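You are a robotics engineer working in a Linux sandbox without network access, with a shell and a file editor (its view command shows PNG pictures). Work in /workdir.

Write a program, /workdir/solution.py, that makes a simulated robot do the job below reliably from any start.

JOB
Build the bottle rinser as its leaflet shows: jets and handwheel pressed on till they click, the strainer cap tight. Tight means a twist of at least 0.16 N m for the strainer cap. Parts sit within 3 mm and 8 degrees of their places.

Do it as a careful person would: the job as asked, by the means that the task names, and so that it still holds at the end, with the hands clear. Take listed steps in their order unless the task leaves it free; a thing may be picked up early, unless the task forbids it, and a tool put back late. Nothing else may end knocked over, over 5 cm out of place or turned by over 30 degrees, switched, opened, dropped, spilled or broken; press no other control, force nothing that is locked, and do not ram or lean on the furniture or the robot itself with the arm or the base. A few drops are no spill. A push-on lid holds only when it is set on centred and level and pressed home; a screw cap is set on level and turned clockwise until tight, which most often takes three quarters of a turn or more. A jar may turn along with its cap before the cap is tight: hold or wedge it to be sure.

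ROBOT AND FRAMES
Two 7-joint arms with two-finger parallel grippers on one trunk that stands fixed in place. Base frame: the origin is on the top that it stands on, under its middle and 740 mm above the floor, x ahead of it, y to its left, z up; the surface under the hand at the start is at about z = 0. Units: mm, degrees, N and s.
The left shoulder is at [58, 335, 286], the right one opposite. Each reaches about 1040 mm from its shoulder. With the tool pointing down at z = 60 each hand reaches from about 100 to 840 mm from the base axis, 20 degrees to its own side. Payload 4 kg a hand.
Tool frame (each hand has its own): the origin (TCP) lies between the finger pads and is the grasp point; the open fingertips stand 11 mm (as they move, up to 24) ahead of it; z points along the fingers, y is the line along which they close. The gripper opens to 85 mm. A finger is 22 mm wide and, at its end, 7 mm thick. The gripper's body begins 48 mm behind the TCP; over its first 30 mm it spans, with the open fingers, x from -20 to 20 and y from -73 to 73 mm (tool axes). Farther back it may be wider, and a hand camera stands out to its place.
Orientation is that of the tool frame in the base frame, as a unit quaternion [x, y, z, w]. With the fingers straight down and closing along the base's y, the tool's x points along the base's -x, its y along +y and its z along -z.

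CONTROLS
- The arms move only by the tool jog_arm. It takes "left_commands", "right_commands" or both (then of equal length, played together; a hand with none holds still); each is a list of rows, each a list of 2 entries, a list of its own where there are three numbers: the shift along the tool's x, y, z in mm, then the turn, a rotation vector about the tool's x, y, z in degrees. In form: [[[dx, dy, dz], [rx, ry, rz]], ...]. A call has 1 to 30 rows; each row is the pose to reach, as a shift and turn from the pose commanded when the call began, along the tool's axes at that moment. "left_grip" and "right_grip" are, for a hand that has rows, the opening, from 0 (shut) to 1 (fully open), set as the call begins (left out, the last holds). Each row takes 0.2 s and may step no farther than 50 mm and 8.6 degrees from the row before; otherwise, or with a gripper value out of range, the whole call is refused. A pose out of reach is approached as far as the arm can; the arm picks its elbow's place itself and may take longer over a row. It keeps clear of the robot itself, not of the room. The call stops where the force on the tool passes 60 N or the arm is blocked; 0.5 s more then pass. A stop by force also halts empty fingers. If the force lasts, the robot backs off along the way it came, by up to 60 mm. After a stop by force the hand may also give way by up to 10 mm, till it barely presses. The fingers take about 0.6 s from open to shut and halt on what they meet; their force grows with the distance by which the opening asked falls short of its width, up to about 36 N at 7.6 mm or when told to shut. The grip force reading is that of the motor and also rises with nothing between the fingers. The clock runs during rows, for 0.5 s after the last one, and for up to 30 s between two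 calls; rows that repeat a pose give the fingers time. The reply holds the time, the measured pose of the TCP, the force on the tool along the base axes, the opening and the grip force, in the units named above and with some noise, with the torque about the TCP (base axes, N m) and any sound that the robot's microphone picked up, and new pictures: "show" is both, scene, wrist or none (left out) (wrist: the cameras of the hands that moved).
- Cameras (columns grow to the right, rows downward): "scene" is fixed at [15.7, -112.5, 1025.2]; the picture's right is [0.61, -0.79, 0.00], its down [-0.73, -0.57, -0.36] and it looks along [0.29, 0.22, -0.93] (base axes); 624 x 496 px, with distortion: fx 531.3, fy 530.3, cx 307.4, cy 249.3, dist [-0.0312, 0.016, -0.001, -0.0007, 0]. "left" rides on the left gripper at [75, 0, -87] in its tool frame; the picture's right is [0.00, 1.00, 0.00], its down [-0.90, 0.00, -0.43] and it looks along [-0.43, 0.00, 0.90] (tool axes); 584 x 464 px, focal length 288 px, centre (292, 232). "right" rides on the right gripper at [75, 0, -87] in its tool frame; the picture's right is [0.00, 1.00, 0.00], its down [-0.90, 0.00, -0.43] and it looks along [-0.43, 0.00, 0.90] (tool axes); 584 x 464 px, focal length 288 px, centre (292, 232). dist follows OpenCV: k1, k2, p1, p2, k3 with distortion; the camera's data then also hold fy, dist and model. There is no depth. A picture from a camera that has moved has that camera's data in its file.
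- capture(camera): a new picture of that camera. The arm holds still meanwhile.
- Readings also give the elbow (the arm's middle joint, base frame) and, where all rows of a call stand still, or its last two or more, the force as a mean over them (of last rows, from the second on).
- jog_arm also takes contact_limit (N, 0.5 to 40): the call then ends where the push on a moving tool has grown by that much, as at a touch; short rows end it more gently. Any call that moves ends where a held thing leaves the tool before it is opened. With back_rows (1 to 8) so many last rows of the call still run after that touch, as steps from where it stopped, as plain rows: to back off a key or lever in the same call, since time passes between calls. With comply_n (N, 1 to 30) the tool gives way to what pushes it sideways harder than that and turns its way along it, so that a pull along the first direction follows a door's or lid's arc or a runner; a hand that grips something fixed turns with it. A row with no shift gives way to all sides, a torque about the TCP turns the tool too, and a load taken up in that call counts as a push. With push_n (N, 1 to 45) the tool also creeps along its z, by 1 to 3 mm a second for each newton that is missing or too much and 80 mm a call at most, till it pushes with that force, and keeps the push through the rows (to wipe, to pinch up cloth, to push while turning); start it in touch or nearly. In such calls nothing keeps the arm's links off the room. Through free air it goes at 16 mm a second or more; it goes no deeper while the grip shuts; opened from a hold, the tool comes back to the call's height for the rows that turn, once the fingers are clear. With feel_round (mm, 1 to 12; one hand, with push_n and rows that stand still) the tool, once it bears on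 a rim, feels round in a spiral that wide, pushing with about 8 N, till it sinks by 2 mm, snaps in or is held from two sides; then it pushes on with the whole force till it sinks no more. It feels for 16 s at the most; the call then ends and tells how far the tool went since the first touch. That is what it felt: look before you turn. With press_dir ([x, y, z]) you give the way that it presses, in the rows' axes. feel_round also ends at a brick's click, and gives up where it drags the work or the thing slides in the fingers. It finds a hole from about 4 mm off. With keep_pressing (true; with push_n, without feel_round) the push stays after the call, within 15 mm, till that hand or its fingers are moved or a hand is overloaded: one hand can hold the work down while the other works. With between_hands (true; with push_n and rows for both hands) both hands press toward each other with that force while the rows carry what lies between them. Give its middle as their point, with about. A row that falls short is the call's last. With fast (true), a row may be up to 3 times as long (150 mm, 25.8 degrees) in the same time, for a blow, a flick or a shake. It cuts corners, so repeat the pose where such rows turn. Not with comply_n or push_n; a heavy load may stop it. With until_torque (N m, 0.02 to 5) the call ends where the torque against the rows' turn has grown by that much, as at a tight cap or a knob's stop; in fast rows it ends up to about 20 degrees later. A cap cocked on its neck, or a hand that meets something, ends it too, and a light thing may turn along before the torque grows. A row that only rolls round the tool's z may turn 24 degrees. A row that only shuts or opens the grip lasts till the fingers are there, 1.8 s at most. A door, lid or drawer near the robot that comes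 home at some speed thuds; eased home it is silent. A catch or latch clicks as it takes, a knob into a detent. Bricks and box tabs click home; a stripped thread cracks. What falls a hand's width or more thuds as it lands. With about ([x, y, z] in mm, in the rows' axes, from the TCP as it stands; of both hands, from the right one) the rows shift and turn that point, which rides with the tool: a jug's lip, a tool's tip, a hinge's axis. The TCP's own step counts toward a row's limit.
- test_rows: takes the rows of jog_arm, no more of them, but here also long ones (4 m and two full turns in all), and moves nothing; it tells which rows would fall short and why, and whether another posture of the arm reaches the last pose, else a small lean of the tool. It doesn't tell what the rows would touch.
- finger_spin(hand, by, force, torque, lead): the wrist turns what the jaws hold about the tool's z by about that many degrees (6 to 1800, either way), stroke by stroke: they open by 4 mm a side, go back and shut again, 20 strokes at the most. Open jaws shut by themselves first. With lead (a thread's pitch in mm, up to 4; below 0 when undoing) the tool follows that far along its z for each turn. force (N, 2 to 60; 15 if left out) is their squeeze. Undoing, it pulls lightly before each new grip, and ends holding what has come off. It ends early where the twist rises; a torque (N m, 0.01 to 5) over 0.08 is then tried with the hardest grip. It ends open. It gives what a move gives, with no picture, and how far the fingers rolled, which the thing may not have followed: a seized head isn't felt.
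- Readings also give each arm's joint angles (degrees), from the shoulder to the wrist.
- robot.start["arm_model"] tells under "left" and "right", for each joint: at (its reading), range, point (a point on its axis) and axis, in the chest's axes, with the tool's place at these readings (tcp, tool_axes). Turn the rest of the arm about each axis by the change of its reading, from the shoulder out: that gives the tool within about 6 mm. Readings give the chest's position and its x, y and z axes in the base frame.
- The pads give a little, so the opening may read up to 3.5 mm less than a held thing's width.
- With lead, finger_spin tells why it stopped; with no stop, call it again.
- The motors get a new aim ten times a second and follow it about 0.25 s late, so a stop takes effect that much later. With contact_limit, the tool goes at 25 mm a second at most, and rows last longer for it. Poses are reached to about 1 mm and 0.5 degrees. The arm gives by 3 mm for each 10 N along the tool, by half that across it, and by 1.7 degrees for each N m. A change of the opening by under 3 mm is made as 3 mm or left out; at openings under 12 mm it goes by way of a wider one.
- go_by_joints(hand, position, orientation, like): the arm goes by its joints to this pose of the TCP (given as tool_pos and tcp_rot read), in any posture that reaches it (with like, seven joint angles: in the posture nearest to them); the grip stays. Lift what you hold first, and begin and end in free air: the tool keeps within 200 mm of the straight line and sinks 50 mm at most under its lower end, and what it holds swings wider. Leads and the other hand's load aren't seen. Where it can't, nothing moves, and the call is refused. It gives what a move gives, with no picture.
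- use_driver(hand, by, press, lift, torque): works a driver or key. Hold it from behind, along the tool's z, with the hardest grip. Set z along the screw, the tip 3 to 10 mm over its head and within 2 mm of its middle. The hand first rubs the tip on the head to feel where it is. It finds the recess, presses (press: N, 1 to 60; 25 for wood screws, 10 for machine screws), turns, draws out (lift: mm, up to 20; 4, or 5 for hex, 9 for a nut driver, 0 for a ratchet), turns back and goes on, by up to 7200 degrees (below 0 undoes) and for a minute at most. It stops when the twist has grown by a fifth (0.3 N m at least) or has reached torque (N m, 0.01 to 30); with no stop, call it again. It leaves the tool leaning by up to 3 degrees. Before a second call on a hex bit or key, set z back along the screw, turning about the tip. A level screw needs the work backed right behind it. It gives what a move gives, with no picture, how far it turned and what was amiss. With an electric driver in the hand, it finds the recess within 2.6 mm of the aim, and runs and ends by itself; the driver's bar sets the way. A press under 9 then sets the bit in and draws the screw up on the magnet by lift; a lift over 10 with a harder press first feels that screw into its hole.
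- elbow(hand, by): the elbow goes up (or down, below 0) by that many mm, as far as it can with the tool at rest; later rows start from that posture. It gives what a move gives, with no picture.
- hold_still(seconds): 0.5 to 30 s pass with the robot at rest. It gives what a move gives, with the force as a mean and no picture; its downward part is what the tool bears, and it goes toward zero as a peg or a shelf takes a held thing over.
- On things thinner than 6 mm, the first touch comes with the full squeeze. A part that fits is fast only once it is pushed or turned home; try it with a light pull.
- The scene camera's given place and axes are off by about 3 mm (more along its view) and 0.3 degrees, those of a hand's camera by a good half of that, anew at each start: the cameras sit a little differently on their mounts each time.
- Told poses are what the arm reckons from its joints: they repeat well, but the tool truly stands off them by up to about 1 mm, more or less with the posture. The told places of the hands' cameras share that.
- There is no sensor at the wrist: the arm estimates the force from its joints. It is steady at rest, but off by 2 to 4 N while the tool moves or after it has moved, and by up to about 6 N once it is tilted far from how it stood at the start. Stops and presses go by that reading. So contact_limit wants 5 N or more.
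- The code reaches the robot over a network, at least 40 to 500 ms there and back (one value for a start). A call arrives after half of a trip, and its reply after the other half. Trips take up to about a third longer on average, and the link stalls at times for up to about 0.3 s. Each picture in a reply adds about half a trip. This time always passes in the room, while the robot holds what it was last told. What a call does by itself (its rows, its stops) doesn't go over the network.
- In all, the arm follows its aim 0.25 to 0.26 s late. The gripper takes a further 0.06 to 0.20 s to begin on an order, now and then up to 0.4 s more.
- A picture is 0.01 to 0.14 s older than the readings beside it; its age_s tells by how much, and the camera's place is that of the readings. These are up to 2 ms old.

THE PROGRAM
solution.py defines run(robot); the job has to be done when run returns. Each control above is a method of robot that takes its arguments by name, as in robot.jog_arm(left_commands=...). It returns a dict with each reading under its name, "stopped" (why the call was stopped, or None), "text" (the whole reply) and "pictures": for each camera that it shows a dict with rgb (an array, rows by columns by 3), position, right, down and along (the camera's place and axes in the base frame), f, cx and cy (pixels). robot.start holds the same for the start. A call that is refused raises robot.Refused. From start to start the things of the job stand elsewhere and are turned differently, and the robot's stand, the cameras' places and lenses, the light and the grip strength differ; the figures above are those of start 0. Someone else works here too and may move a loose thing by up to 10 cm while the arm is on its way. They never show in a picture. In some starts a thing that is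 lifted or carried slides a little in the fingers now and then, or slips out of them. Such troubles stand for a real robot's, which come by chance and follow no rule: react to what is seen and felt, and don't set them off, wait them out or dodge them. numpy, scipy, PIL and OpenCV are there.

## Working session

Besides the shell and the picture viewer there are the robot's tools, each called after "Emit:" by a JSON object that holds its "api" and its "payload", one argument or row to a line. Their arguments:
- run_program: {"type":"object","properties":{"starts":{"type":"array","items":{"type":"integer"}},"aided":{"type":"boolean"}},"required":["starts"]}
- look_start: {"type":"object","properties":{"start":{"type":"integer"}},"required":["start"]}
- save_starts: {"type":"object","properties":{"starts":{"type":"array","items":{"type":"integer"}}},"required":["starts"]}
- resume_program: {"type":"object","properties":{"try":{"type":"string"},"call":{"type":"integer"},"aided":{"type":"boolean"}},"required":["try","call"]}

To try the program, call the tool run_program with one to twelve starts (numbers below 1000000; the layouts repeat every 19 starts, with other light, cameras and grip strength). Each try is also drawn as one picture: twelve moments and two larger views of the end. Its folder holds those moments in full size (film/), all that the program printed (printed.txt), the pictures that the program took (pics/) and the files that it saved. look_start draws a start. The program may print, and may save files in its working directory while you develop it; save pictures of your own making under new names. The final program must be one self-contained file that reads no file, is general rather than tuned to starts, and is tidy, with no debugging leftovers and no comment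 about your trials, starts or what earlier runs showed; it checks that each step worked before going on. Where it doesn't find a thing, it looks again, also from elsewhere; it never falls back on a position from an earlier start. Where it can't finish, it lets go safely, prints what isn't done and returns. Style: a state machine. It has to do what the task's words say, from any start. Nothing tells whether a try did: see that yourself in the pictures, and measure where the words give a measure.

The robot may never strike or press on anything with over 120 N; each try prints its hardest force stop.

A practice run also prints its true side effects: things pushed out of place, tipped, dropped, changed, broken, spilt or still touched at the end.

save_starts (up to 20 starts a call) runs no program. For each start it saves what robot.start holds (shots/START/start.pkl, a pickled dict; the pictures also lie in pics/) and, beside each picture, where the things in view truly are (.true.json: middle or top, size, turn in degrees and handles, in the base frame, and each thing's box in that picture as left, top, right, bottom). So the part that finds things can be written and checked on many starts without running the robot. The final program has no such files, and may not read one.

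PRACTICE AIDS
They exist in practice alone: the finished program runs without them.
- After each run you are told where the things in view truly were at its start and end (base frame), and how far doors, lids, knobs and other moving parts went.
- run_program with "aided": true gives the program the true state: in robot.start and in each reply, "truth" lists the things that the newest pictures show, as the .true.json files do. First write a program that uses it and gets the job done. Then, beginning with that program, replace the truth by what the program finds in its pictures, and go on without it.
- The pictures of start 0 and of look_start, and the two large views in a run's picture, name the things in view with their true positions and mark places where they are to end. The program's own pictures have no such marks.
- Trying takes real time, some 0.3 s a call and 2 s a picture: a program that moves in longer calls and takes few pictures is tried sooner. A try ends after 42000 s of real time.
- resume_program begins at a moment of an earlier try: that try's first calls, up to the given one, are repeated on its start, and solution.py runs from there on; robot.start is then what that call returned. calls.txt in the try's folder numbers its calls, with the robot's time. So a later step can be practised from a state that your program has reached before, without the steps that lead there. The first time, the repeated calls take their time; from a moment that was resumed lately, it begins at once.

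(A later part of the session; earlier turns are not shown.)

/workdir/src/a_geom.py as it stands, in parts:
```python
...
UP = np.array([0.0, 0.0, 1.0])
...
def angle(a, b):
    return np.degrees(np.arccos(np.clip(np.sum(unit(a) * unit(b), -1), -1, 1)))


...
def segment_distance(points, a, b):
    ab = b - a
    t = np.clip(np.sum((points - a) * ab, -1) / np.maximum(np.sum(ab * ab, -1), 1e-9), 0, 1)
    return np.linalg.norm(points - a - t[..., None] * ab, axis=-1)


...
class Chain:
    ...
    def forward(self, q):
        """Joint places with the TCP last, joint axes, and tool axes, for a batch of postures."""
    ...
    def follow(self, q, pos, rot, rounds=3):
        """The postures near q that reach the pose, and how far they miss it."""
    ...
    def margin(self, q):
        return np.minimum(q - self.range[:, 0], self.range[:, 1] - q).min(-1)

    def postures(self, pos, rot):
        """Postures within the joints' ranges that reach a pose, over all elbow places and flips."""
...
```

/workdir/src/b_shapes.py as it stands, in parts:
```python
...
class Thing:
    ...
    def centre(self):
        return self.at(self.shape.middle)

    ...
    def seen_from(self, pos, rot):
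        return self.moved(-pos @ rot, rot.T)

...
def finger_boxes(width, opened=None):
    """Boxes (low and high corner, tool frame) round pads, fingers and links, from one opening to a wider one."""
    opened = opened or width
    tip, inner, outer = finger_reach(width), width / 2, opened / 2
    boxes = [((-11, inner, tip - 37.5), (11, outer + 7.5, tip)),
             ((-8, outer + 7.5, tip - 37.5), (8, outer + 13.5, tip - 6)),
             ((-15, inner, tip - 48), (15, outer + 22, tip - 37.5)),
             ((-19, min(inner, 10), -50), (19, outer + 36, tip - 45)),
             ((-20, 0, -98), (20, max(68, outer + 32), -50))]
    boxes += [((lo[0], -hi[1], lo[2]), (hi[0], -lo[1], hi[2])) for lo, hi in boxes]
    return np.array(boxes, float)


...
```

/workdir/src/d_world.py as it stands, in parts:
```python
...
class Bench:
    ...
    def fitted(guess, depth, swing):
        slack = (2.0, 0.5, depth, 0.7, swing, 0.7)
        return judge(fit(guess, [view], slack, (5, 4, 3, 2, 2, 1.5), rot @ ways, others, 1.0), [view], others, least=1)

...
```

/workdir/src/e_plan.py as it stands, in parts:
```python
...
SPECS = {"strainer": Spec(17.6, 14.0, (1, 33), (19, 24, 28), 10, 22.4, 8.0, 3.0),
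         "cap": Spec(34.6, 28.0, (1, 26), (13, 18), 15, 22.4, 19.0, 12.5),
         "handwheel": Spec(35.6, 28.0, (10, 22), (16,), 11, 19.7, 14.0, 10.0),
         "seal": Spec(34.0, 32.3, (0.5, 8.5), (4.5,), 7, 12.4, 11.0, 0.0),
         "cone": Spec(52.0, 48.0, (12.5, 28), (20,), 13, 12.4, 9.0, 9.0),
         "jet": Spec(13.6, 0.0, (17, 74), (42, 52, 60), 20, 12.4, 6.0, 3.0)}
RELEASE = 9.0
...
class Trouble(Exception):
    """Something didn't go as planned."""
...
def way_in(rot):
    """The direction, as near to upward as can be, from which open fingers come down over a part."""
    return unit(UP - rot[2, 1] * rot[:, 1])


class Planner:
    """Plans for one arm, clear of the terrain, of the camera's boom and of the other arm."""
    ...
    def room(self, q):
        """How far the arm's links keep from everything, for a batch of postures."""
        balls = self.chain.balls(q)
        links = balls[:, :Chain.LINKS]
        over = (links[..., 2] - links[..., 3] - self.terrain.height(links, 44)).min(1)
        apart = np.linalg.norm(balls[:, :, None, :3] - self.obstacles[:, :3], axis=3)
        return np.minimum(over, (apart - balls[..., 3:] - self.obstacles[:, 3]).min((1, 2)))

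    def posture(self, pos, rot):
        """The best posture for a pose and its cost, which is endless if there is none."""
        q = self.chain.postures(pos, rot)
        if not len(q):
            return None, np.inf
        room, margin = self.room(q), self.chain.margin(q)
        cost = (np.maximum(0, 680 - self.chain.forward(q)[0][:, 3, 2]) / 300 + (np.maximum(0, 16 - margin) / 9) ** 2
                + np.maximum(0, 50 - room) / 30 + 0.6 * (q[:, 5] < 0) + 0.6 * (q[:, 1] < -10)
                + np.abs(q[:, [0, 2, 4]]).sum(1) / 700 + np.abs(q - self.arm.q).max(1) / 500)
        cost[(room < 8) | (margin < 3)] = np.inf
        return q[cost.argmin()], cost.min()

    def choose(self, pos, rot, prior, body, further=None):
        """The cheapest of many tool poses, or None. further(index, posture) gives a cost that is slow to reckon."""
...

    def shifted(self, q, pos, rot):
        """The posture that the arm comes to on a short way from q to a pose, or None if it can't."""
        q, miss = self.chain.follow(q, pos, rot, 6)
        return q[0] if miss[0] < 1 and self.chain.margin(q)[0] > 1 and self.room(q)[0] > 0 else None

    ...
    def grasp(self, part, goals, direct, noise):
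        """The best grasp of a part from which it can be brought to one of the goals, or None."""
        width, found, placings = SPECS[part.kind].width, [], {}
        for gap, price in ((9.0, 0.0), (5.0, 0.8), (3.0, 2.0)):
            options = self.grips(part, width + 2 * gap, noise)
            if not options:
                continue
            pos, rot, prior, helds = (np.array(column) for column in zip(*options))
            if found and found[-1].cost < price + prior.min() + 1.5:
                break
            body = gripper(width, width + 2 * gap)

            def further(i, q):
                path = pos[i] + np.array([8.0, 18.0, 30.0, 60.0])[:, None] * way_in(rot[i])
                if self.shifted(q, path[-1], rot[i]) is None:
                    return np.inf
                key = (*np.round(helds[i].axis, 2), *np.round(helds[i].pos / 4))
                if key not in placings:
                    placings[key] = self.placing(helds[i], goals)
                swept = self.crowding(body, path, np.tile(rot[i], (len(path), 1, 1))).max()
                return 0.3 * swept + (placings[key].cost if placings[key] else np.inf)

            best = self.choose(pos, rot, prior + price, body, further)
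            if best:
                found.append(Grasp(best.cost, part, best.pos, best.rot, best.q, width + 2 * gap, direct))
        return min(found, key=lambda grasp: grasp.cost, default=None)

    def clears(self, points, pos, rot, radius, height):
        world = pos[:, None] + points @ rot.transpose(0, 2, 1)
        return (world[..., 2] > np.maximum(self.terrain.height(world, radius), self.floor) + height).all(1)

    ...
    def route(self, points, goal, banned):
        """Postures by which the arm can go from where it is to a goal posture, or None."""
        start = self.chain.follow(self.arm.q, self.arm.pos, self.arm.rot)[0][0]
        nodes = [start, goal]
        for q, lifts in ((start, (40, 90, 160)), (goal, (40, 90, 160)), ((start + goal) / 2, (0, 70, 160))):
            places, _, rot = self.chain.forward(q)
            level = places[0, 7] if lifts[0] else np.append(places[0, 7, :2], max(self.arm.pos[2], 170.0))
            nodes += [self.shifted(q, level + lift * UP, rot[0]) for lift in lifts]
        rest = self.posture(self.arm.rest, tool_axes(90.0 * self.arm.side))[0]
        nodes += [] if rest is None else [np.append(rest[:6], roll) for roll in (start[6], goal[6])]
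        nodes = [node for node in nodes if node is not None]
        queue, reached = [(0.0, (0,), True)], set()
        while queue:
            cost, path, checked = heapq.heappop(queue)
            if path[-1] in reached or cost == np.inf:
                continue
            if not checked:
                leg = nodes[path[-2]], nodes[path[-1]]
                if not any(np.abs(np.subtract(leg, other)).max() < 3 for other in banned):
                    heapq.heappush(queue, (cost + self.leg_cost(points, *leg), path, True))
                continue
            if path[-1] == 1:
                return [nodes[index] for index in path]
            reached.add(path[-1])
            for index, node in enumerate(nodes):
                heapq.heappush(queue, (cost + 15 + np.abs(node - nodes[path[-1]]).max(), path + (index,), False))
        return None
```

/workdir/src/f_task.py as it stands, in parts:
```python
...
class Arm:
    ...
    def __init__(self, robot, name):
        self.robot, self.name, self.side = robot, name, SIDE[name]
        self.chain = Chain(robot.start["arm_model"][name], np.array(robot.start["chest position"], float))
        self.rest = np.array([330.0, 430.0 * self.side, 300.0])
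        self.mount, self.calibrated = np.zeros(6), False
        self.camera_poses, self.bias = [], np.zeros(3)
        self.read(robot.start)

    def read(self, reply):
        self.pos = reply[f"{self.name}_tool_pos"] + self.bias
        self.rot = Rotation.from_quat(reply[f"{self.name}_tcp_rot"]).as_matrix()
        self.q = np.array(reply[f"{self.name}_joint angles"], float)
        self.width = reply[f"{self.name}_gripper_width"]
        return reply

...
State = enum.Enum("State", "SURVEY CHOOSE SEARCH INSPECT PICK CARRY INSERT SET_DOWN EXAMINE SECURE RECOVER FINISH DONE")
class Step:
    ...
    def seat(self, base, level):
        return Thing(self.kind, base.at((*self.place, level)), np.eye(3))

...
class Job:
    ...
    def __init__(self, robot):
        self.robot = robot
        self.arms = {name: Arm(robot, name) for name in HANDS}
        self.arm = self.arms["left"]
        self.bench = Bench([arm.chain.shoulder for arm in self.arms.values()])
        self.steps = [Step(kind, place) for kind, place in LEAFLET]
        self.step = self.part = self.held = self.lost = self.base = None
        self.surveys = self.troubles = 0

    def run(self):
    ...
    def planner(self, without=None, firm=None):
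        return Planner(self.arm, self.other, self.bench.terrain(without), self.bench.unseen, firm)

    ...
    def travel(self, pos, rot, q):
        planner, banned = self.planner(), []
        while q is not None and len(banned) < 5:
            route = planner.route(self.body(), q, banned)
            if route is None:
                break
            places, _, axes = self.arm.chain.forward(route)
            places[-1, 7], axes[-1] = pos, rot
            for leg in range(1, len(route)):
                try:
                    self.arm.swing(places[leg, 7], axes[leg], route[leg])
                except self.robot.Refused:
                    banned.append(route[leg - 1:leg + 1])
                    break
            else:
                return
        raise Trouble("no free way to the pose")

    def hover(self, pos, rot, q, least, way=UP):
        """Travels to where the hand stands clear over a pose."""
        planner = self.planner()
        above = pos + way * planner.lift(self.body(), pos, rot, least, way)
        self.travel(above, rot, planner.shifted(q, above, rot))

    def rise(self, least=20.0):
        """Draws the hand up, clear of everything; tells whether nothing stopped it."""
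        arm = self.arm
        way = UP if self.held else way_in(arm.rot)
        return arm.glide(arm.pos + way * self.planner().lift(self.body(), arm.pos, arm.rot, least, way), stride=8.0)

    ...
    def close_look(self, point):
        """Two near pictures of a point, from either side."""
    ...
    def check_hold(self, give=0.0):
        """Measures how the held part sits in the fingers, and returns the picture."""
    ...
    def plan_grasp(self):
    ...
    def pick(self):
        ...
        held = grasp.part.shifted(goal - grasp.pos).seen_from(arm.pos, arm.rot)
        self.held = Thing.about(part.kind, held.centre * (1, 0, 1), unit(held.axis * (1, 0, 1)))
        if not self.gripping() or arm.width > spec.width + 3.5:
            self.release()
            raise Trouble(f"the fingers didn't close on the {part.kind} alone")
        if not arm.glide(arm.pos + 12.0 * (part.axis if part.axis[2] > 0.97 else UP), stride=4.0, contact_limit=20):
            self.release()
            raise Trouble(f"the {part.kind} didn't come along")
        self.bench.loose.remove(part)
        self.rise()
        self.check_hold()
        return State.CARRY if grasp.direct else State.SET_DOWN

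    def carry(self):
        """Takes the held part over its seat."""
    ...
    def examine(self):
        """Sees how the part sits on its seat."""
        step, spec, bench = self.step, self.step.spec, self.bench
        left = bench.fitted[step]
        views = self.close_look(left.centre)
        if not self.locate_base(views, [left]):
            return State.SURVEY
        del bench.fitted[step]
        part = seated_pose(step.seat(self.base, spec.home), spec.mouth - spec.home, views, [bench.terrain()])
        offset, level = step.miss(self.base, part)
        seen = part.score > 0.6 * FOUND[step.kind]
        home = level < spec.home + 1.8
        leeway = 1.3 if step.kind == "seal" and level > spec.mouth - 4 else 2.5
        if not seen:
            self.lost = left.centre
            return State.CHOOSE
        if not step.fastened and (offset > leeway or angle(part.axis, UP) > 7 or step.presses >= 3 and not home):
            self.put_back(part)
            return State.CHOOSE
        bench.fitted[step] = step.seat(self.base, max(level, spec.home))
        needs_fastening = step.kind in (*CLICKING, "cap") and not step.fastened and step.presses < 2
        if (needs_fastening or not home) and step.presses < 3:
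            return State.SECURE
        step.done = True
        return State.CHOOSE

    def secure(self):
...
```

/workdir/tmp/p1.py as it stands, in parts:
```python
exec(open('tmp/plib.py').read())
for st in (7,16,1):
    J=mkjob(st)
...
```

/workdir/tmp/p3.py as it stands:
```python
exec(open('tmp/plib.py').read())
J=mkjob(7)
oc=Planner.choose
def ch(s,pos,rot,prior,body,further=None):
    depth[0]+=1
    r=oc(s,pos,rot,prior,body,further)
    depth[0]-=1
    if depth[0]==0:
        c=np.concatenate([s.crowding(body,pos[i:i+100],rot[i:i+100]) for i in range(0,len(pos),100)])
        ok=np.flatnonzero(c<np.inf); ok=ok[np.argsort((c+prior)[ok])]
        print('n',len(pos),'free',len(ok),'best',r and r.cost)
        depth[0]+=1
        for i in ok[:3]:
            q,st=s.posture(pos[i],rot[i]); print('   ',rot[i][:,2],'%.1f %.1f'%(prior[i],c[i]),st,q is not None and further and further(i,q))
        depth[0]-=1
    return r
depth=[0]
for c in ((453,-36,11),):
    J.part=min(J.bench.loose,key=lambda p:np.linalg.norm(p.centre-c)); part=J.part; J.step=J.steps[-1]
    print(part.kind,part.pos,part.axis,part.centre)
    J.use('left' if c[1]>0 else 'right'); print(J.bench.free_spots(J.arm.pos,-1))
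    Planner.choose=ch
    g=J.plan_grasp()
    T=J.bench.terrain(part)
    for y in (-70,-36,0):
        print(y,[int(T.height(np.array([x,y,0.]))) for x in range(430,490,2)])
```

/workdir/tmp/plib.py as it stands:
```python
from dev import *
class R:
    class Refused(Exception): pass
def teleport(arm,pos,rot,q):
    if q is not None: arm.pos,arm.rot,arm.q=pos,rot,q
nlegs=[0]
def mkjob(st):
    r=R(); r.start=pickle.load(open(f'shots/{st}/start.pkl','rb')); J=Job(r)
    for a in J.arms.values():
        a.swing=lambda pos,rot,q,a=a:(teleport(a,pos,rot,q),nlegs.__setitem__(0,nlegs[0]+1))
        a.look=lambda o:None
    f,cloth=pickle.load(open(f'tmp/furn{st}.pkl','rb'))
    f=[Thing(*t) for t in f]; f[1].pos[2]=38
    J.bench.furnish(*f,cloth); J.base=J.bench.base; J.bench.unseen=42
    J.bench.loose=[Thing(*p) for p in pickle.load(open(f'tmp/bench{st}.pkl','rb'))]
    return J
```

View /workdir/tmp/g1.png

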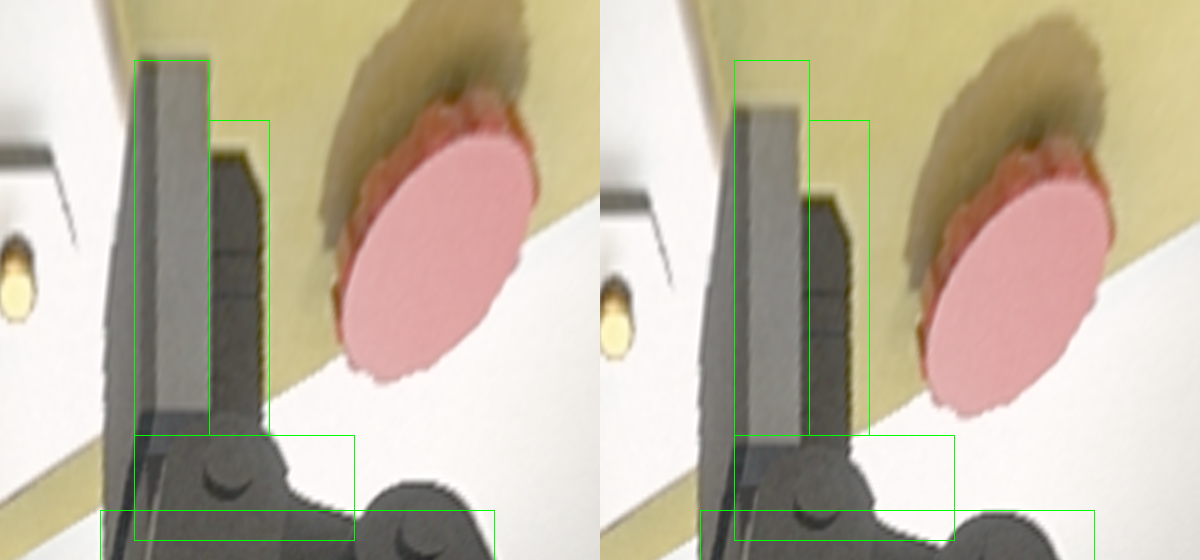

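```bash
cd /workdir; sed -i 's/((-8, outer + 7.5, tip - 37.5), (8, outer + 13.5, tip - 6)),/((-8, outer + 7.5, tip - 37.5), (8, outer + 13, tip - 8)),/' src/b_shapes.py
sed -i 's/for gap, price in ((9.0, 0.0), (5.0, 0.8), (3.0, 2.0)):/for gap, price in ((9.0, 0.0), (5.0, 0.8), (2.5, 2.5)):/; s/(17, 74), (42, 52, 60), 20/(17, 74), (32, 44, 52, 60), 20/' src/e_plan.py
python3 - < tmp/p3.py
cat > tmp/p5.py <<'EOF'
exec(open('tmp/plib.py').read())
import traceback
st=1
J=mkjob(st)
orr=Planner.route
def route(s,points,goal,banned):
    r=orr(s,points,goal,banned)
    if r is None:
        print('NO ROUTE',s.arm.pos,s.arm.q,'goal',goal,s.chain.forward(goal)[0][0,7], 'room',s.room(goal),s.room(s.arm.q))
        p,_,rot=s.chain.forward(goal); print(s.clears(points,p[:,7],rot,4,4))
    return r
Planner.route=route
while True:
    s=J.choose()
    if s!=State.INSPECT: print(s); break
    t0=time.time(); n=nlegs[0]; a=J.arm
    if J.part.kind=='jet':
      try:
        J.close_look(J.part.centre); t1=time.time()
        g=J.plan_grasp(); t2=time.time()
        if not g: raise Trouble('nograsp')
        a.width=g.opening; J.hover(g.pos,g.rot,g.q,30,way_in(g.rot)); lift=a.pos[2]-g.pos[2]
        J.held=g.part.seen_from(g.pos,g.rot); a.width=SPECS[J.part.kind].width
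        J.bench.loose.remove(J.part)
        teleport(a,a.pos+30*UP,a.rot,J.planner().shifted(a.q,a.pos+30*UP,a.rot))
        r=J.carry() if g.direct else State.SET_DOWN
        print(a.name[0],J.part.kind,J.part.centre.round(),'tilt %d'%angle(J.part.axis,UP),'cost %.1f'%g.cost,g.direct,'open',g.opening,'lean %d'%angle(g.rot[:,2],-UP),'held',J.held.pos.round(1),'pitch %d'%angle(J.held.axis,-UP),'lift %d'%lift,r.name,'legs',nlegs[0]-n,'t %.1f %.1f %.1f'%(t1-t0,t2-t1,time.time()-t2))
      except Trouble as e:
        print('TROUBLE',J.part.kind,J.part.centre.round(),e); print(''.join(traceback.format_exc().split('\n')[1:8]))
        if J.part in J.bench.loose: J.bench.loose.remove(J.part)
    else: J.bench.loose.remove(J.part)
    J.held=None; J.step.done=True; J.bench.fitted[J.step]=J.step.seat(J.base,J.step.spec.home)
    if J.part.kind=='jet': teleport(a,a.pos+50*UP,a.rot,J.planner().shifted(a.q,a.pos+50*UP,a.rot))
EOF
python3 - < tmp/p5.py
```

```text
jet [454.99   4.08  13.67] [-0.06 -1.   -0.06] [452.6  -35.79  11.42]
[array([ 470., -364.,    0.]), array([ 400., -378.,    0.])]
n 300 free 4 best None
    [ 0.16 -0.13 -0.98] 5.6 16.3 0.9965717584448199 inf
    [ 0.16 -0.13 -0.98] 5.4 16.8 0.9898504675650852 inf
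    [ 0.16 -0.13 -0.98] 6.1 16.3 0.6364274366871314 inf
n 976 free 14 best 25.588944651805214
    [ 0.18  0.04 -0.98] 5.8 14.7 0.8874223385432054 4.204451499011585
    [ 0.16 -0.13 -0.98] 6.4 14.4 0.9749823226649199 inf
    [ 0.18  0.04 -0.98] 6.3 14.7 0.5273255228683201 inf
n 1152 free 78 best 13.004783466674452
    [ 0.19  0.38 -0.9 ] 5.4 4.9 0.653931835442147 2.0531563259825094
    [ 0.18  0.22 -0.96] 6.0 4.4 0.81039903995686 3.6498336865054952
    [ 0.19  0.38 -0.9 ] 5.7 4.9 0.6467314333299808 2.057920929401238
n 300 free 4 best 29.843047841768968
    [ 0.16 -0.13 -0.98] 5.6 16.3 0.9965717584448199 6.969692706732438
    [ 0.16 -0.13 -0.98] 5.4 16.8 0.9898504675650852 6.975430486725817
    [ 0.16 -0.13 -0.98] 6.1 16.3 0.6364274366871314 6.911206697308096
n 976 free 14 best 27.62569693306019
    [ 0.18  0.04 -0.98] 5.8 14.7 0.8874223385432054 6.241203780266562
    [ 0.16 -0.13 -0.98] 6.4 14.4 0.9749823226649199 6.087233164185352
    [ 0.18  0.04 -0.98] 6.3 14.7 0.5273255228683201 6.2713253342881705
n 1152 free 78 best 16.867441117539627
    [ 0.19  0.38 -0.9 ] 5.4 4.9 0.653931835442147 5.915813976847684
    [ 0.18  0.22 -0.96] 6.0 4.4 0.81039903995686 5.729045551940607
    [ 0.19  0.38 -0.9 ] 5.7 4.9 0.6467314333299808 5.911108755210316
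-70 [0, 0, 0, 0, 0, 0, 0, 0, 0, 0, 0, 0, 0, 0, 0, 0, 0, 0, 0, 0, 0, 2, 5, 8, 10, 13, 16, 19, 22, 24]
-36 [0, 0, 0, 0, 0, 0, 0, 0, 0, 0, 0, 0, 0, 0, 0, 0, 0, 0, 0, 0, 0, 3, 5, 8, 11, 14, 16, 19, 22, 25]
0 [0, 0, 0, 0, 0, 0, 0, 0, 0, 0, 0, 0, 0, 0, 0, 0, 0, 0, 0, 0, 0, 3, 6, 9, 11, 14, 17, 20, 22, 25]
NO ROUTE [ 268.32 -266.23  117.22] [ -0.42  26.79 -44.22 129.88  33.53  55.15  81.07] goal [ 127.04   89.95   65.85   83.78   11.88   70.58 -115.54] [299.68  79.17 146.4 ] room [25.25] [220.92]
[ True]
TROUBLE jet [ 275. -297.   23.] no free way to the pose
  File "<stdin>", line 26, in <module>  File "/workdir/src/f_task.py", line 406, in carry    self.hover(place.pos, place.rot, place.q, step.spec.mouth - step.spec.entered + 36.0)    ~~~~~~~~~~^^^^^^^^^^^^^^^^^^^^^^^^^^^^^^^^^^^^^^^^^^^^^^^^^^^^^^^^^^^^^^^^^^^^^^^^^^^  File "/workdir/src/f_task.py", line 168, in hover    self.travel(above, rot, planner.shifted(q, above, rot))    ~~~~~~~~~~~^^^^^^^^^^^^^^^^^^^^^^^^^^^^^^^^^^^^^^^^^^^^
r jet [407. -37.  23.] tilt 93 cost 5.4 True open 31.6 lean 23 held [-56.4   0.   41.5] pitch 70 lift 41 INSERT legs 6 t 0.3 3.4 0.7
r jet [ 359. -172.   22.] tilt 92 cost 14.2 False open 18.6 lean 23 held [-26.    0.   27.6] pitch 80 lift 43 SET_DOWN legs 5 t 0.4 5.1 0.3
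r jet [ 354. -237.   22.] tilt 93 cost 10.9 True open 23.6 lean 16 held [-43.7   0.   30. ] pitch 80 lift 41 INSERT legs 5 t 0.4 13.2 0.5
State.FINISH
```

```bash
cd /workdir; python3 - <<'EOF'
s=open('src/e_plan.py').read()
old=s[s.index("        for q, lifts in ((start, (40, 90, 160))"):s.index("        rest = self.posture(self.arm.rest")]
new='''        ends = self.chain.forward(nodes)[0][:, 7]
        for share in (0.0, 0.25, 0.5, 0.75, 1.0):
            q = start + share * (goal - start)
            rot = self.chain.forward(q)[2][0]
            level = ends[0] + share * (ends[1] - ends[0])
            level[2] = max(level[2], 130.0 * (0 < share < 1))
            nodes += [self.shifted(q, level + lift * UP, rot, 12) for lift in (40, 100, 190)]
'''
s=s.replace(old,new)
s=s.replace('''    def shifted(self, q, pos, rot):
        """The posture that the arm comes to on a short way from q to a pose, or None if it can't."""
        q, miss = self.chain.follow(q, pos, rot, 6)''','''    def shifted(self, q, pos, rot, rounds=6):
        """The posture that the arm comes to on a short way from q to a pose, or None if it can't."""
        q, miss = self.chain.follow(q, pos, rot, rounds)''')
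open('src/e_plan.py','w').write(s)
EOF
time python3 - < tmp/p1.py
```

```text
r strainer [ 149. -128.    9.] tilt 89 cost 9.9 True open 35.6 lean 13 held [-26.6   0.   27.8] pitch 80 lift 53 INSERT legs 5 t 0.4 17.5 0.6
l seal [234. 236.  17.] tilt 0 cost 2.8 True open 52.0 lean 20 held [-7.  0. 26.] pitch 19 lift 41 INSERT legs 4 t 0.4 1.9 0.5
r seal [ 291. -133.   17.] tilt 0 cost 1.6 True open 52.0 lean 0 held [-0.   0.  25.5] pitch 0 lift 42 INSERT legs 5 t 0.4 2.9 0.5
l seal [162. 335.  14.] tilt 40 cost 10.8 True open 39.0 lean 38 held [-11.7  -0.   22.5] pitch 70 lift 54 INSERT legs 6 t 0.5 2.8 0.7
l seal [109. 184.   5.] tilt 0 cost 3.1 True open 52.0 lean 29 held [-9.7  0.  25.7] pitch 29 lift 53 INSERT legs 4 t 0.8 1.7 0.4
r jet [ 278. -254.   23.] tilt 97 cost 5.0 True open 31.6 lean 27 held [-45.9  -0.   37.3] pitch 70 lift 42 INSERT legs 6 t 0.5 3.8 0.9
r jet [ 331. -269.   22.] tilt 94 cost 4.7 True open 31.6 lean 64 held [19.   0.  60.2] pitch 30 lift 42 INSERT legs 6 t 0.4 4.4 0.8
r jet [453. -36.  11.] tilt 93 cost 16.6 False open 18.6 lean 16 held [-28.5   0.   25. ] pitch 80 lift 53 SET_DOWN legs 4 t 0.7 4.1 0.2
TROUBLE jet [459.  94.  11.] no free way to the pose
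State.FINISH
r strainer [ 262. -198.   29.] tilt 0 cost 0.9 True open 35.6 lean 9 held [-4.2  0.  47.3] pitch 9 lift 29 INSERT legs 4 t 0.4 4.8 0.5
l seal [480. 170.  17.] tilt 45 cost 3.2 True open 52.0 lean 15 held [-3.2 -0.  24.9] pitch 30 lift 42 INSERT legs 5 t 0.5 1.7 1.0
l seal [258. 288.  17.] tilt 0 cost 2.5 True open 52.0 lean 30 held [-9.7 -0.  25.7] pitch 29 lift 41 INSERT legs 4 t 0.5 1.6 0.4
l seal [394. 356.  17.] tilt 0 cost 1.2 True open 52.0 lean 0 held [ 0.  -0.  25.5] pitch 0 lift 37 INSERT legs 4 t 0.4 1.8 0.6
l seal [199. 259.   5.] tilt 0 cost 4.0 True open 52.0 lean 30 held [-9.7  0.  26.5] pitch 29 lift 53 INSERT legs 5 t 0.4 0.9 0.6
r jet [ 329. -206.   22.] tilt 94 cost 4.7 True open 31.6 lean 24 held [-51.9   0.   39.9] pitch 70 lift 42 INSERT legs 6 t 0.4 4.6 0.7
r jet [320. -91.  22.] tilt 92 cost 4.8 True open 31.6 lean 62 held [23.   0.  67.1] pitch 30 lift 42 INSERT legs 6 t 0.4 5.3 0.6
r jet [503. -31.  11.] tilt 96 cost 14.0 True open 18.6 lean 26 held [-41.3   0.   36. ] pitch 70 lift 54 INSERT legs 6 t 0.4 3.5 0.6
r jet [ 384. -308.   10.] tilt 94 cost 4.7 True open 31.6 lean 44 held [-33.7   0.   52. ] pitch 50 lift 54 INSERT legs 7 t 0.7 3.4 0.8
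State.FINISH
r strainer [ 233. -176.   30.] tilt 0 cost 0.9 True open 35.6 lean 9 held [-4.2  0.  45.7] pitch 9 lift 29 INSERT legs 4 t 0.4 3.6 0.5
r seal [ 307. -162.   17.] tilt 0 cost 1.7 True open 52.0 lean 0 held [ 0.   0.  25.5] pitch 0 lift 37 INSERT legs 6 t 0.3 1.2 0.5
l seal [329. 340.  17.] tilt 0 cost 1.7 True open 52.0 lean 9 held [-3.8  0.  26.2] pitch 9 lift 41 INSERT legs 4 t 0.4 1.7 0.5
l seal [262. 280.  17.] tilt 0 cost 2.8 True open 52.0 lean 20 held [-9.  0. 26.] pitch 19 lift 41 INSERT legs 4 t 0.4 3.3 0.5
l seal [ 75. 185.   4.] tilt 0 cost 4.5 True open 52.0 lean 40 held [-10.4   0.   26. ] pitch 39 lift 53 INSERT legs 5 t 0.8 3.0 0.5
TROUBLE jet [ 275. -297.   23.] no free way to the pose
r jet [407. -37.  23.] tilt 93 cost 5.4 True open 31.6 lean 23 held [-56.4   0.   41.5] pitch 70 lift 41 INSERT legs 6 t 0.3 3.3 0.7
r jet [ 359. -172.   22.] tilt 92 cost 14.2 False open 18.6 lean 23 held [-26.    0.   27.6] pitch 80 lift 43 SET_DOWN legs 5 t 0.4 5.1 0.3
r jet [ 354. -237.   22.] tilt 93 cost 10.9 True open 23.6 lean 16 held [-43.7   0.   30. ] pitch 80 lift 41 INSERT legs 5 t 0.5 12.5 0.6
State.FINISH
real	3m25.943s
user	3m25.038s
sys	0m0.144s
```

```bash
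cd /workdir; python3 - <<'EOF'
s=open('tmp/p5.py').read()
s=s.replace("        p,_,rot=s.chain.forward(goal); print(s.clears(points,p[:,7],rot,4,4))","""        p,_,rot=s.chain.forward(goal); print(s.clears(points,p[:,7],rot,4,4),'elbow',p[0,3],'wrist',p[0,5],'dir',rot[0][:,2])
        for a,b,c in legs[-40:]: print(a.round(),b.round(),c)
        qs=s.chain.postures(p[0,7],rot[0]); print(qs.round(),s.room(qs).round())
        raise SystemExit""")
s=s.replace("orr=Planner.route","""legs=[]
ol=Planner.leg_cost
def lc(s,points,start,end):
    c=ol(s,points,start,end)
    q = np.linspace(start, end, int(np.abs(end - start).max() / 2.5) + 3)
    places, _, rot = s.chain.forward(q); pos=places[:,7]
    if np.abs(end-G[0]).max()<60: legs.append((start,end,(c,round(segment_distance(pos, pos[0], pos[-1]).max()),round(pos[:, 2].min() - min(pos[0, 2], pos[-1, 2])),round(s.room(q)[1:].min()),s.clears(points, pos, rot, 4, 4)[1:].all())))
    return c
Planner.leg_cost=lc
G=[0]
orr=Planner.route""").replace("    r=orr(s,points","    G[0]=goal; legs.clear(); r=orr(s,points")
open('tmp/p6.py','w').write(s)
EOF
python3 - < tmp/p6.py | sed 's/np.float64//g; s/np.//g' | cut -c1-170
```

```text
NO ROUTE [ 268.32 -266.23  117.22] [ -0.42  26.79 -44.22 129.88  33.53  55.15  81.07] goal [ 127.04   89.95   65.85   83.78   11.88   70.58 -115.54] [299.68  79.17 146.4 
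[ True] elbow [-186.24   11.36  280.37] wrist [ 18.63 208.78 146.58] dir [ 0.91 -0.42 -0.  ]
[ 73.  36.  13.  78.  19. 114.  -3.] [ 130.   72.   76.   88.   23.   72. -103.] (inf, 82, -70, -81, True_)
[ 33.  32. -22. 106.  20.  80.  37.] [ 129.   80.   71.   88.   18.   70. -109.] (inf, 103, -75, -84, False_)
[ 32.  27. -23. 102.  18.  90.  40.] [ 129.   80.   71.   88.   18.   70. -109.] (inf, 125, -111, -85, True_)
[ 71.  47.   9.  87.  17.  95. -12.] [ 129.   80.   71.   88.   18.   70. -109.] (inf, 59, -34, -85, True_)
[ 72.  42.  10.  85.  18. 102.  -9.] [ 129.   80.   71.   88.   18.   70. -109.] (inf, 73, -63, -82, True_)
[ 73.  36.  13.  78.  19. 114.  -3.] [ 129.   80.   71.   88.   18.   70. -109.] (inf, 80, -42, -77, True_)
[ 33.  32. -22. 106.  20.  80.  37.] [ 128.   86.   68.   86.   14.   70. -113.] (inf, 109, -96, -89, False_)
[ 32.  27. -23. 102.  18.  90.  40.] [ 128.   86.   68.   86.   14.   70. -113.] (inf, 128, -93, -84, False_)
[ 71.  47.   9.  87.  17.  95. -12.] [ 128.   86.   68.   86.   14.   70. -113.] (inf, 66, -56, -77, False_)
[ 72.  42.  10.  85.  18. 102.  -9.] [ 128.   86.   68.   86.   14.   70. -113.] (inf, 76, -46, -83, True_)
[ 73.  36.  13.  78.  19. 114.  -3.] [ 128.   86.   68.   86.   14.   70. -113.] (inf, 71, -20, -85, True_)
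[ 30.  21. -26.  92.  16. 105.  44.] [ 130.   72.   76.   88.   23.   72. -103.] (inf, 148, -130, -83, True_)
[ 33.  32. -22. 106.  20.  80.  37.] [ 127.   90.   66.   84.   12.   71. -116.] (inf, 113, -89, -99, False_)
[ 32.  27. -23. 102.  18.  90.  40.] [ 127.   90.   66.   84.   12.   71. -116.] (inf, 127, -72, -98, False_)
[ 71.  47.   9.  87.  17.  95. -12.] [ 127.   90.   66.   84.   12.   71. -116.] (inf, 69, -48, -91, False_)
[ 72.  42.  10.  85.  18. 102.  -9.] [ 127.   90.   66.   84.   12.   71. -116.] (inf, 74, -28, -83, False_)
[ 73.  36.  13.  78.  19. 114.  -3.] [ 127.   90.   66.   84.   12.   71. -116.] (inf, 63, -9, -82, False_)
[ -5.  21. -48. 127.  27.  62.  88.] [ 130.   72.   76.   88.   23.   72. -103.] (inf, 137, -64, -77, True_)
[ 30.  21. -26.  92.  16. 105.  44.] [ 129.   80.   71.   88.   18.   70. -109.] (inf, 147, -100, -84, True_)
[ -5.  21. -48. 127.  27.  62.  88.] [ 129.   80.   71.   88.   18.   70. -109.] (inf, 131, -91, -80, False_)
[ 30.  21. -26.  92.  16. 105.  44.] [ 128.   86.   68.   86.   14.   70. -113.] (inf, 139, -73, -79, False_)
[ -5.  21. -48. 127.  27.  62.  88.] [ 128.   86.   68.   86.   14.   70. -113.] (inf, 132, -112, -97, False_)
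[ 30.  21. -26.  92.  16. 105.  44.] [ 127.   90.   66.   84.   12.   71. -116.] (inf, 131, -55, -96, False_)
[ -5.  21. -48. 127.  27.  62.  88.] [ 127.   90.   66.   84.   12.   71. -116.] (inf, 134, -116, -90, False_)
[-12.  13. -53. 120.  20.  72.  99.] [ 130.   72.   76.   88.   23.   72. -103.] (inf, 154, -97, -80, True_)
[-12.  13. -53. 120.  20.  72.  99.] [ 129.   80.   71.   88.   18.   70. -109.] (inf, 155, -132, -82, False_)
[-20.  -2.   0. 109.   0.  72.  81.] [ 130.   72.   76.   88.   23.   72. -103.] (inf, 165, -102, -82, True_)
[-12.  13. -53. 120.  20.  72.  99.] [ 128.   86.   68.   86.   14.   70. -113.] (inf, 156, -127, -93, False_)
[-12.  13. -53. 120.  20.  72.  99.] [ 127.   90.   66.   84.   12.   71. -116.] (inf, 155, -105, -94, False_)
[-20.  -2.   0. 109.   0.  72.  81.] [ 129.   80.   71.   88.   18.   70. -109.] (inf, 159, -87, -84, True_)
[-20.  -2.   0. 109.   0.  72.  81.] [ 128.   86.   68.   86.   14.   70. -113.] (inf, 154, -56, -87, True_)
[-20.  -2.   0. 109.   0.  72.  81.] [ 127.   90.   66.   84.   12.   71. -116.] (inf, 149, -37, -100, False_)
[-28.   3. -63. 109.  14.  87. 111.] [ 130.   72.   76.   88.   23.   72. -103.] (inf, 193, -159, -81, True_)
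[-28.   3. -63. 109.  14.  87. 111.] [ 129.   80.   71.   88.   18.   70. -109.] (inf, 191, -143, -83, False_)
[-28.   3. -63. 109.  14.  87. 111.] [ 128.   86.   68.   86.   14.   70. -113.] (inf, 184, -114, -93, False_)
[-28.   3. -63. 109.  14.  87. 111.] [ 127.   90.   66.   84.   12.   71. -116.] (inf, 177, -95, -94, False_)
[ -20.   -2.    0.  109.    0.   72. -116.] [ 127.   90.   66.   84.   12.   71. -116.] (inf, 149, -37, -97, False_)
[ -20.   -2.    0.  109.    0.   72. -116.] [ 128.   86.   68.   86.   14.   70. -113.] (inf, 154, -56, -88, True_)
[ -20.   -2.    0.  109.    0.   72. -116.] [ 129.   80.   71.   88.   18.   70. -109.] (inf, 159, -87, -84, True_)
[ -20.   -2.    0.  109.    0.   72. -116.] [ 130.   72.   76.   88.   23.   72. -103.] (inf, 165, -102, -83, True_)
[[ 131.  106.   90.   84.  -16.   72.  -91.]
 [ 131.  101.   82.   84.   -7.   70.  -99.]
 [ 129.   95.   74.   84.    2.   70. -107.]
 [ 127.   90.   66.   84.   12.   71. -115.]
 [ 124.   85.   58.   84.   21.   73. -123.]
 [ 121.   81.   49.   83.   29.   76. -130.]
 [ 116.   77.   40.   83.   37.   80. -137.]
 [ 111.   74.   30.   83.   45.   85. -143.]
 [ 106.   72.   20.   83.   51.   90. -148.]
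 [ 100.   71.   10.   83.   58.   96. -152.]
 [  94.   71.    0.   82.   64.  103. -156.]
 [  88.   71.  -10.   82.   70.  110. -159.]
 [  83.   73.  -20.   82.   75.  117. -161.]
 [ -52. -106.  -89.   81.  -16.   72.  -92.]
 [ -53. -101.  -97.   81.   -7.   70.  -99.]
 [ -54.  -96. -105.   81.    3.   70. -107.]
 [ -56.  -90. -113.   81.   12.   70. -115.]
 [ -59.  -86. -122.   81.   21.   72. -122.]
 [ -62.  -81. -131.   81.   30.   75. -129.]
 [ -66.  -78. -140.   81.   38.   79. -136.]
 [ -71.  -75. -149.   82.   46.   84. -142.]
 [ -76.  -72. -159.   82.   53.   89. -147.]
 [ -82.  -71. -169.   82.   59.   95. -151.]
 [ -94.  -71.  171.   83.   71.  108. -158.]
 [ -99.  -73.  161.   83.   77.  115. -161.]
 [ 131.  107.   90.   84.  164.  -72.   89.]
 [ 131.  101.   82.   84.  173.  -70.   81.]
 [ 127.   90.   66.   84. -168.  -71.   65.]
 [ 124.   85.   58.   84. -159.  -73.   57.]
 [ 121.   81.   49.   83. -151.  -76.   50.]
 [ 116.   77.   40.   83. -143.  -80.   43.]
 [ 111.   74.   30.   83. -135.  -85.   37.]
 [ 106.   72.   20.   83. -129.  -90.   32.]
 [ 100.   71.   10.   83. -122.  -96.   28.]
 [  94.   71.    0.   82. -116. -103.   24.]
 [  88.   71.  -10.   82. -111. -110.   21.]
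 [  83.   73.  -20.   82. -105. -117.   19.]
 [ -52. -106.  -89.   81.  164.  -72.   88.]
 [ -53. -101.  -97.   81.  173.  -70.   81.]
 [ -56.  -91. -114.   81. -168.  -70.   65.]
 [ -59.  -86. -122.   81. -159.  -72.   58.]
 [ -62.  -81. -131.   81. -150.  -75.   51.]
 [ -66.  -78. -140.   81. -142.  -79.   44.]
 [ -71.  -75. -149.   82. -134.  -83.   38.]
 [ -76.  -72. -159.   82. -127.  -89.   33.]
 [ -82.  -71. -169.   82. -121.  -95.   29.]
 [ -94.  -71.  171.   83. -109. -108.   22.]
 [ -99.  -73.  161.   83. -103. -115.   19.]] [ 25.  25.  25.  25.  12. -17. -46. -70. -75. -52. -21.   8.  25.  25.  25.  25.  25.  17. -11. -39. -64. -77. -61.  -0.  25
 -52. -21.   8.  25.  25.  25.  25.  17. -11. -39. -64. -77. -61.  -0.  25.]
```

```bash
cd /workdir; python3 - <<'EOF'
s=open('src/e_plan.py').read()
old=s[s.index("        room, margin = self.room(q), self.chain.margin(q)"):s.index("        return q[cost.argmin()], cost.min()")]
new='''        room, margin, elbow = self.room(q), self.chain.margin(q), self.chain.forward(q)[0][:, 3]
        cost = (np.maximum(0, 680 - elbow[:, 2]) / 300 + (np.maximum(0, 16 - margin) / 9) ** 2
                + np.maximum(0, 50 - room) / 30 + 0.6 * (q[:, 5] < 0) + 0.6 * (q[:, 1] < -10)
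                + np.abs(q[:, [0, 2, 4]]).sum(1) / 700 + np.abs(q - self.arm.q).max(1) / 500)
        behind_boom = (elbow[:, 0] < 100) & (self.arm.side * elbow[:, 1] < 150)
        cost[(room < 8) | (margin < 3) | behind_boom] = np.inf
'''
s=s.replace(old,new)
open('src/e_plan.py','w').write(s)
EOF
sed -i 's/for st in (7,16,1):/for st in (7,1):/' tmp/p1.py; time python3 - < tmp/p1.py | grep -v seal; ./mk
```

```text
TROUBLE strainer [ 149. -128.    9.] no free way to the pose
r jet [ 278. -254.   23.] tilt 97 cost 5.0 True open 31.6 lean 27 held [-45.9  -0.   37.3] pitch 70 lift 42 INSERT legs 6 t 0.4 3.0 0.7
r jet [ 331. -269.   22.] tilt 94 cost 4.7 True open 31.6 lean 64 held [19.   0.  60.2] pitch 30 lift 42 INSERT legs 6 t 0.3 3.2 0.6
r jet [453. -36.  11.] tilt 93 cost 16.6 False open 18.6 lean 16 held [-28.5   0.   25. ] pitch 80 lift 53 SET_DOWN legs 4 t 0.6 3.4 0.2
l jet [459.  94.  11.] tilt 93 cost 26.0 True open 18.6 lean 30 held [-45.9   0.   41.5] pitch 70 lift 54 INSERT legs 7 t 0.4 7.2 0.6
State.FINISH
r strainer [ 233. -176.   30.] tilt 0 cost 0.9 True open 35.6 lean 9 held [-4.2  0.  45.7] pitch 9 lift 29 INSERT legs 4 t 0.3 3.1 0.4
TROUBLE jet [ 275. -297.   23.] no free way to the pose
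r jet [407. -37.  23.] tilt 93 cost 5.4 True open 31.6 lean 23 held [-56.4   0.   41.5] pitch 70 lift 41 INSERT legs 6 t 0.3 2.8 0.6
r jet [ 359. -172.   22.] tilt 92 cost 14.2 False open 18.6 lean 23 held [-26.    0.   27.6] pitch 80 lift 43 SET_DOWN legs 5 t 0.4 4.4 0.3
r jet [ 354. -237.   22.] tilt 93 cost 10.9 True open 23.6 lean 16 held [-43.7   0.   30. ] pitch 80 lift 41 INSERT legs 5 t 0.5 11.4 0.5
State.FINISH
1919 solution.py
real	2m11.621s
user	2m11.770s
sys	0m0.119s
```

```bash
cd /workdir; sed -i 's/for a,b,c in legs\[-40:\]/for a,b,c in legs[-8:]/; s/        qs=s.chain.postures.*//' tmp/p6.py; python3 - < tmp/p6.py | sed 's/np.float64//g; s/np.//g' | cut -c1-230; sed "s/^st=1/st=7/; s/J.part.kind=='jet'/J.part.kind=='strainer'/" tmp/p6.py | python3 - | sed 's/np.float64//g; s/np.//g' | cut -c1-230
```

```text
NO ROUTE [ 268.32 -266.23  117.22] [ -0.42  26.79 -44.22 129.88  33.53  55.15  81.07] goal [ -99.04  -72.51  160.97   82.89   76.74  114.83 -160.87] [299.68  79.17 146.4 ] room [25.1] [220.92]
[ True] elbow [105.51  68.57 414.15] wrist [ 18.69 208.91 146.54] dir [ 0.91 -0.42 -0.  ]
[ 29.  37. -21. 100.  15.  87. -49.] [ -99.  -68.  160.   85.   77.  116. -158.] (inf, 671, 0, -92, True_)
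[ 29.  37. -21. 100.  15.  87. -49.] [ -99.  -73.  161.   83.   77.  115. -161.] (inf, 678, 0, -81, True_)
[ 26.  33. -25.  96.  14.  96. -49.] [ -99.  -68.  160.   85.   77.  116. -158.] (inf, 640, 0, -93, True_)
[ 26.  33. -25.  96.  14.  96. -49.] [ -99.  -73.  161.   83.   77.  115. -161.] (inf, 647, 0, -78, True_)
[ 21.  28. -33.  87.  14. 111. -49.] [ -99.  -68.  160.   85.   77.  116. -158.] (inf, 602, 0, -92, True_)
[ 21.  28. -33.  87.  14. 111. -49.] [ -99.  -73.  161.   83.   77.  115. -161.] (inf, 611, 0, -78, True_)
[ -20.   -2.    0.  109.    0.   72. -161.] [ -99.  -68.  160.   85.   77.  116. -158.] (inf, 619, -20, -94, True_)
[ -20.   -2.    0.  109.    0.   72. -161.] [ -99.  -73.  161.   83.   77.  115. -161.] (inf, 629, -15, -88, False_)
NO ROUTE [181.13 -77.49  95.34] [ 37.55  27.34 -21.36 123.95  -0.71  41.48 137.93] goal [ 164.04   57.59   33.97  140.72   29.31   32.11 -158.72] [ 122.95 -130.09   77.6 ] room [5.07] [61.64]
[ True] elbow [-281.82 -225.44  508.41] wrist [-142.02 -155.47  235.51] dir [ 0.86  0.08 -0.51]
[ 29.   8. -28. 105.  -6.  79. 140.] [ 165.   49.   37.  142.   31.   39. -156.] (inf, 32, -23, -75, True_)
[ 29.   8. -28. 105.  -6.  79. 140.] [ 164.   58.   34.  141.   29.   32. -159.] (inf, 31, -19, -88, False_)
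[-20.  -1.   0. 109.   0.  72. 138.] [ 169.   36.   41.  141.   33.   51. -151.] (inf, 80, -18, -48, True_)
[-20.  -1.   0. 109.   0.  72. 138.] [ 165.   49.   37.  142.   31.   39. -156.] (inf, 88, -11, -59, True_)
[-20.  -1.   0. 109.   0.  72. 138.] [ 164.   58.   34.  141.   29.   32. -159.] (inf, 93, -7, -59, False_)
[ -20.   -1.    0.  109.    0.   72. -159.] [ 164.   58.   34.  141.   29.   32. -159.] (inf, 93, -7, -59, True_)
[ -20.   -1.    0.  109.    0.   72. -159.] [ 165.   49.   37.  142.   31.   39. -156.] (inf, 88, -11, -59, True_)
[ -20.   -1.    0.  109.    0.   72. -159.] [ 169.   36.   41.  141.   33.   51. -151.] (inf, 80, -18, -48, True_)
```

```bash
cd /workdir; python3 - <<'EOF'
s=open('src/e_plan.py').read()
old=s[s.index("        room, margin, elbow = self.room(q)"):s.index("        return q[cost.argmin()], cost.min()")]
new='''        room, margin, places = self.room(q), self.chain.margin(q), self.chain.forward(q)[0]
        cost = (np.maximum(0, 680 - places[:, 3, 2]) / 300 + (np.maximum(0, 16 - margin) / 9) ** 2
                + np.maximum(0, 50 - room) / 30 + 0.6 * (q[:, 5] < 0) + 0.6 * (q[:, 1] < -10)
                + np.abs(q[:, [0, 2, 4]]).sum(1) / 700 + np.abs(q - self.arm.q).max(1) / 500)
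        behind_boom = ((places[..., 0] < 130) & (self.arm.side * places[..., 1] < 130)).any(1)
        cost[(room < 8) | (margin < 3) | behind_boom | (np.abs(q[:, 0]) > 120)] = np.inf
        for shunned in self.arm.shunned:
            cost[np.abs(q - shunned).max(1) < 25] = np.inf
'''
s=s.replace(old,new).replace("behind_boom = ((places[..., 0] < 130) & (self.arm.side * places[..., 1] < 130)).any(1)","behind_boom = ((places[:, :6, 0] < 130) & (self.arm.side * places[:, :6, 1] < 130)).any(1)")
open('src/e_plan.py','w').write(s)
s=open('src/f_task.py').read()
s=s.replace('''        self.camera_poses, self.bias = [], np.zeros(3)
''','''        self.camera_poses, self.bias = [], np.zeros(3)
        # Postures to which no way was found.
        self.shunned = []
''')
s=s.replace('''            else:
                return
        raise Trouble("no free way to the pose")
''','''            else:
                return
        self.arm.shunned += [] if q is None else [q]
        raise Trouble("no free way to the pose")
''')
s=s.replace('''        self.surveys = self.troubles = 0
''','''        self.surveys = self.troubles = self.snags = 0
''')
s=s.replace('''        self.bench.loose.remove(part)
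        self.rise()
''','''        self.bench.loose.remove(part)
        self.snags = 0
        self.rise()
''')
s=s.replace('''            self.check_hold()
            return State.SET_DOWN
        return State.CHOOSE if''','''            self.check_hold()
            self.snags += 1
            return State.CARRY if self.snags < 3 and self.bench.base else State.SET_DOWN
        return State.CHOOSE if''')
s=s.replace('''        step.done = True
        return State.CHOOSE
''','''        step.done, self.arm.shunned = True, []
        return State.CHOOSE
''')
open('src/f_task.py','w').write(s)
EOF
time python3 - < tmp/p1.py | grep -v seal; ./mk
```

```text
r strainer [ 149. -128.    9.] tilt 89 cost 10.0 True open 35.6 lean 59 held [ 9.   0.  44.4] pitch 29 lift 54 INSERT legs 8 t 0.4 14.9 0.7
r jet [ 278. -254.   23.] tilt 97 cost 5.0 True open 31.6 lean 27 held [-45.9  -0.   37.3] pitch 70 lift 42 INSERT legs 6 t 0.3 3.2 0.7
r jet [ 331. -269.   22.] tilt 94 cost 4.7 True open 31.6 lean 64 held [19.   0.  60.2] pitch 30 lift 42 INSERT legs 6 t 0.4 3.6 0.7
r jet [453. -36.  11.] tilt 93 cost 16.6 False open 18.6 lean 16 held [-28.5   0.   25. ] pitch 80 lift 53 SET_DOWN legs 4 t 0.6 3.1 0.2
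l jet [459.  94.  11.] tilt 93 cost 27.2 True open 18.6 lean 38 held [-35.1   0.   45.7] pitch 59 lift 58 INSERT legs 6 t 0.4 6.2 0.6
State.FINISH
r strainer [ 233. -176.   30.] tilt 0 cost 0.9 True open 35.6 lean 9 held [-4.2  0.  45.7] pitch 9 lift 29 INSERT legs 4 t 0.4 3.6 0.5
r jet [ 275. -297.   23.] tilt 93 cost 12.3 False open 31.6 lean 12 held [-26.    0.   15.4] pitch 100 lift 41 SET_DOWN legs 4 t 0.4 14.8 0.5
r jet [407. -37.  23.] tilt 93 cost 5.4 True open 31.6 lean 23 held [-56.4   0.   41.5] pitch 70 lift 41 INSERT legs 6 t 0.4 3.5 0.9
r jet [ 359. -172.   22.] tilt 92 cost 14.2 False open 18.6 lean 23 held [-26.    0.   27.6] pitch 80 lift 43 SET_DOWN legs 5 t 0.5 5.6 0.4
r jet [ 354. -237.   22.] tilt 93 cost 10.9 True open 23.6 lean 16 held [-43.7   0.   30. ] pitch 80 lift 41 INSERT legs 5 t 0.5 13.9 0.5
State.FINISH
1926 solution.py
real	2m24.655s
user	2m23.799s
sys	0m0.125s
```

```bash
cd /workdir; (while true; do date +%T; free -m | sed -n 2p; ps -eo pcpu,rss,cmd --sort=-pcpu | head -5 | cut -c1-120; sleep 120; done > tmp/mon.txt 2>&1 &) ; echo ok
```

```text
ok
```

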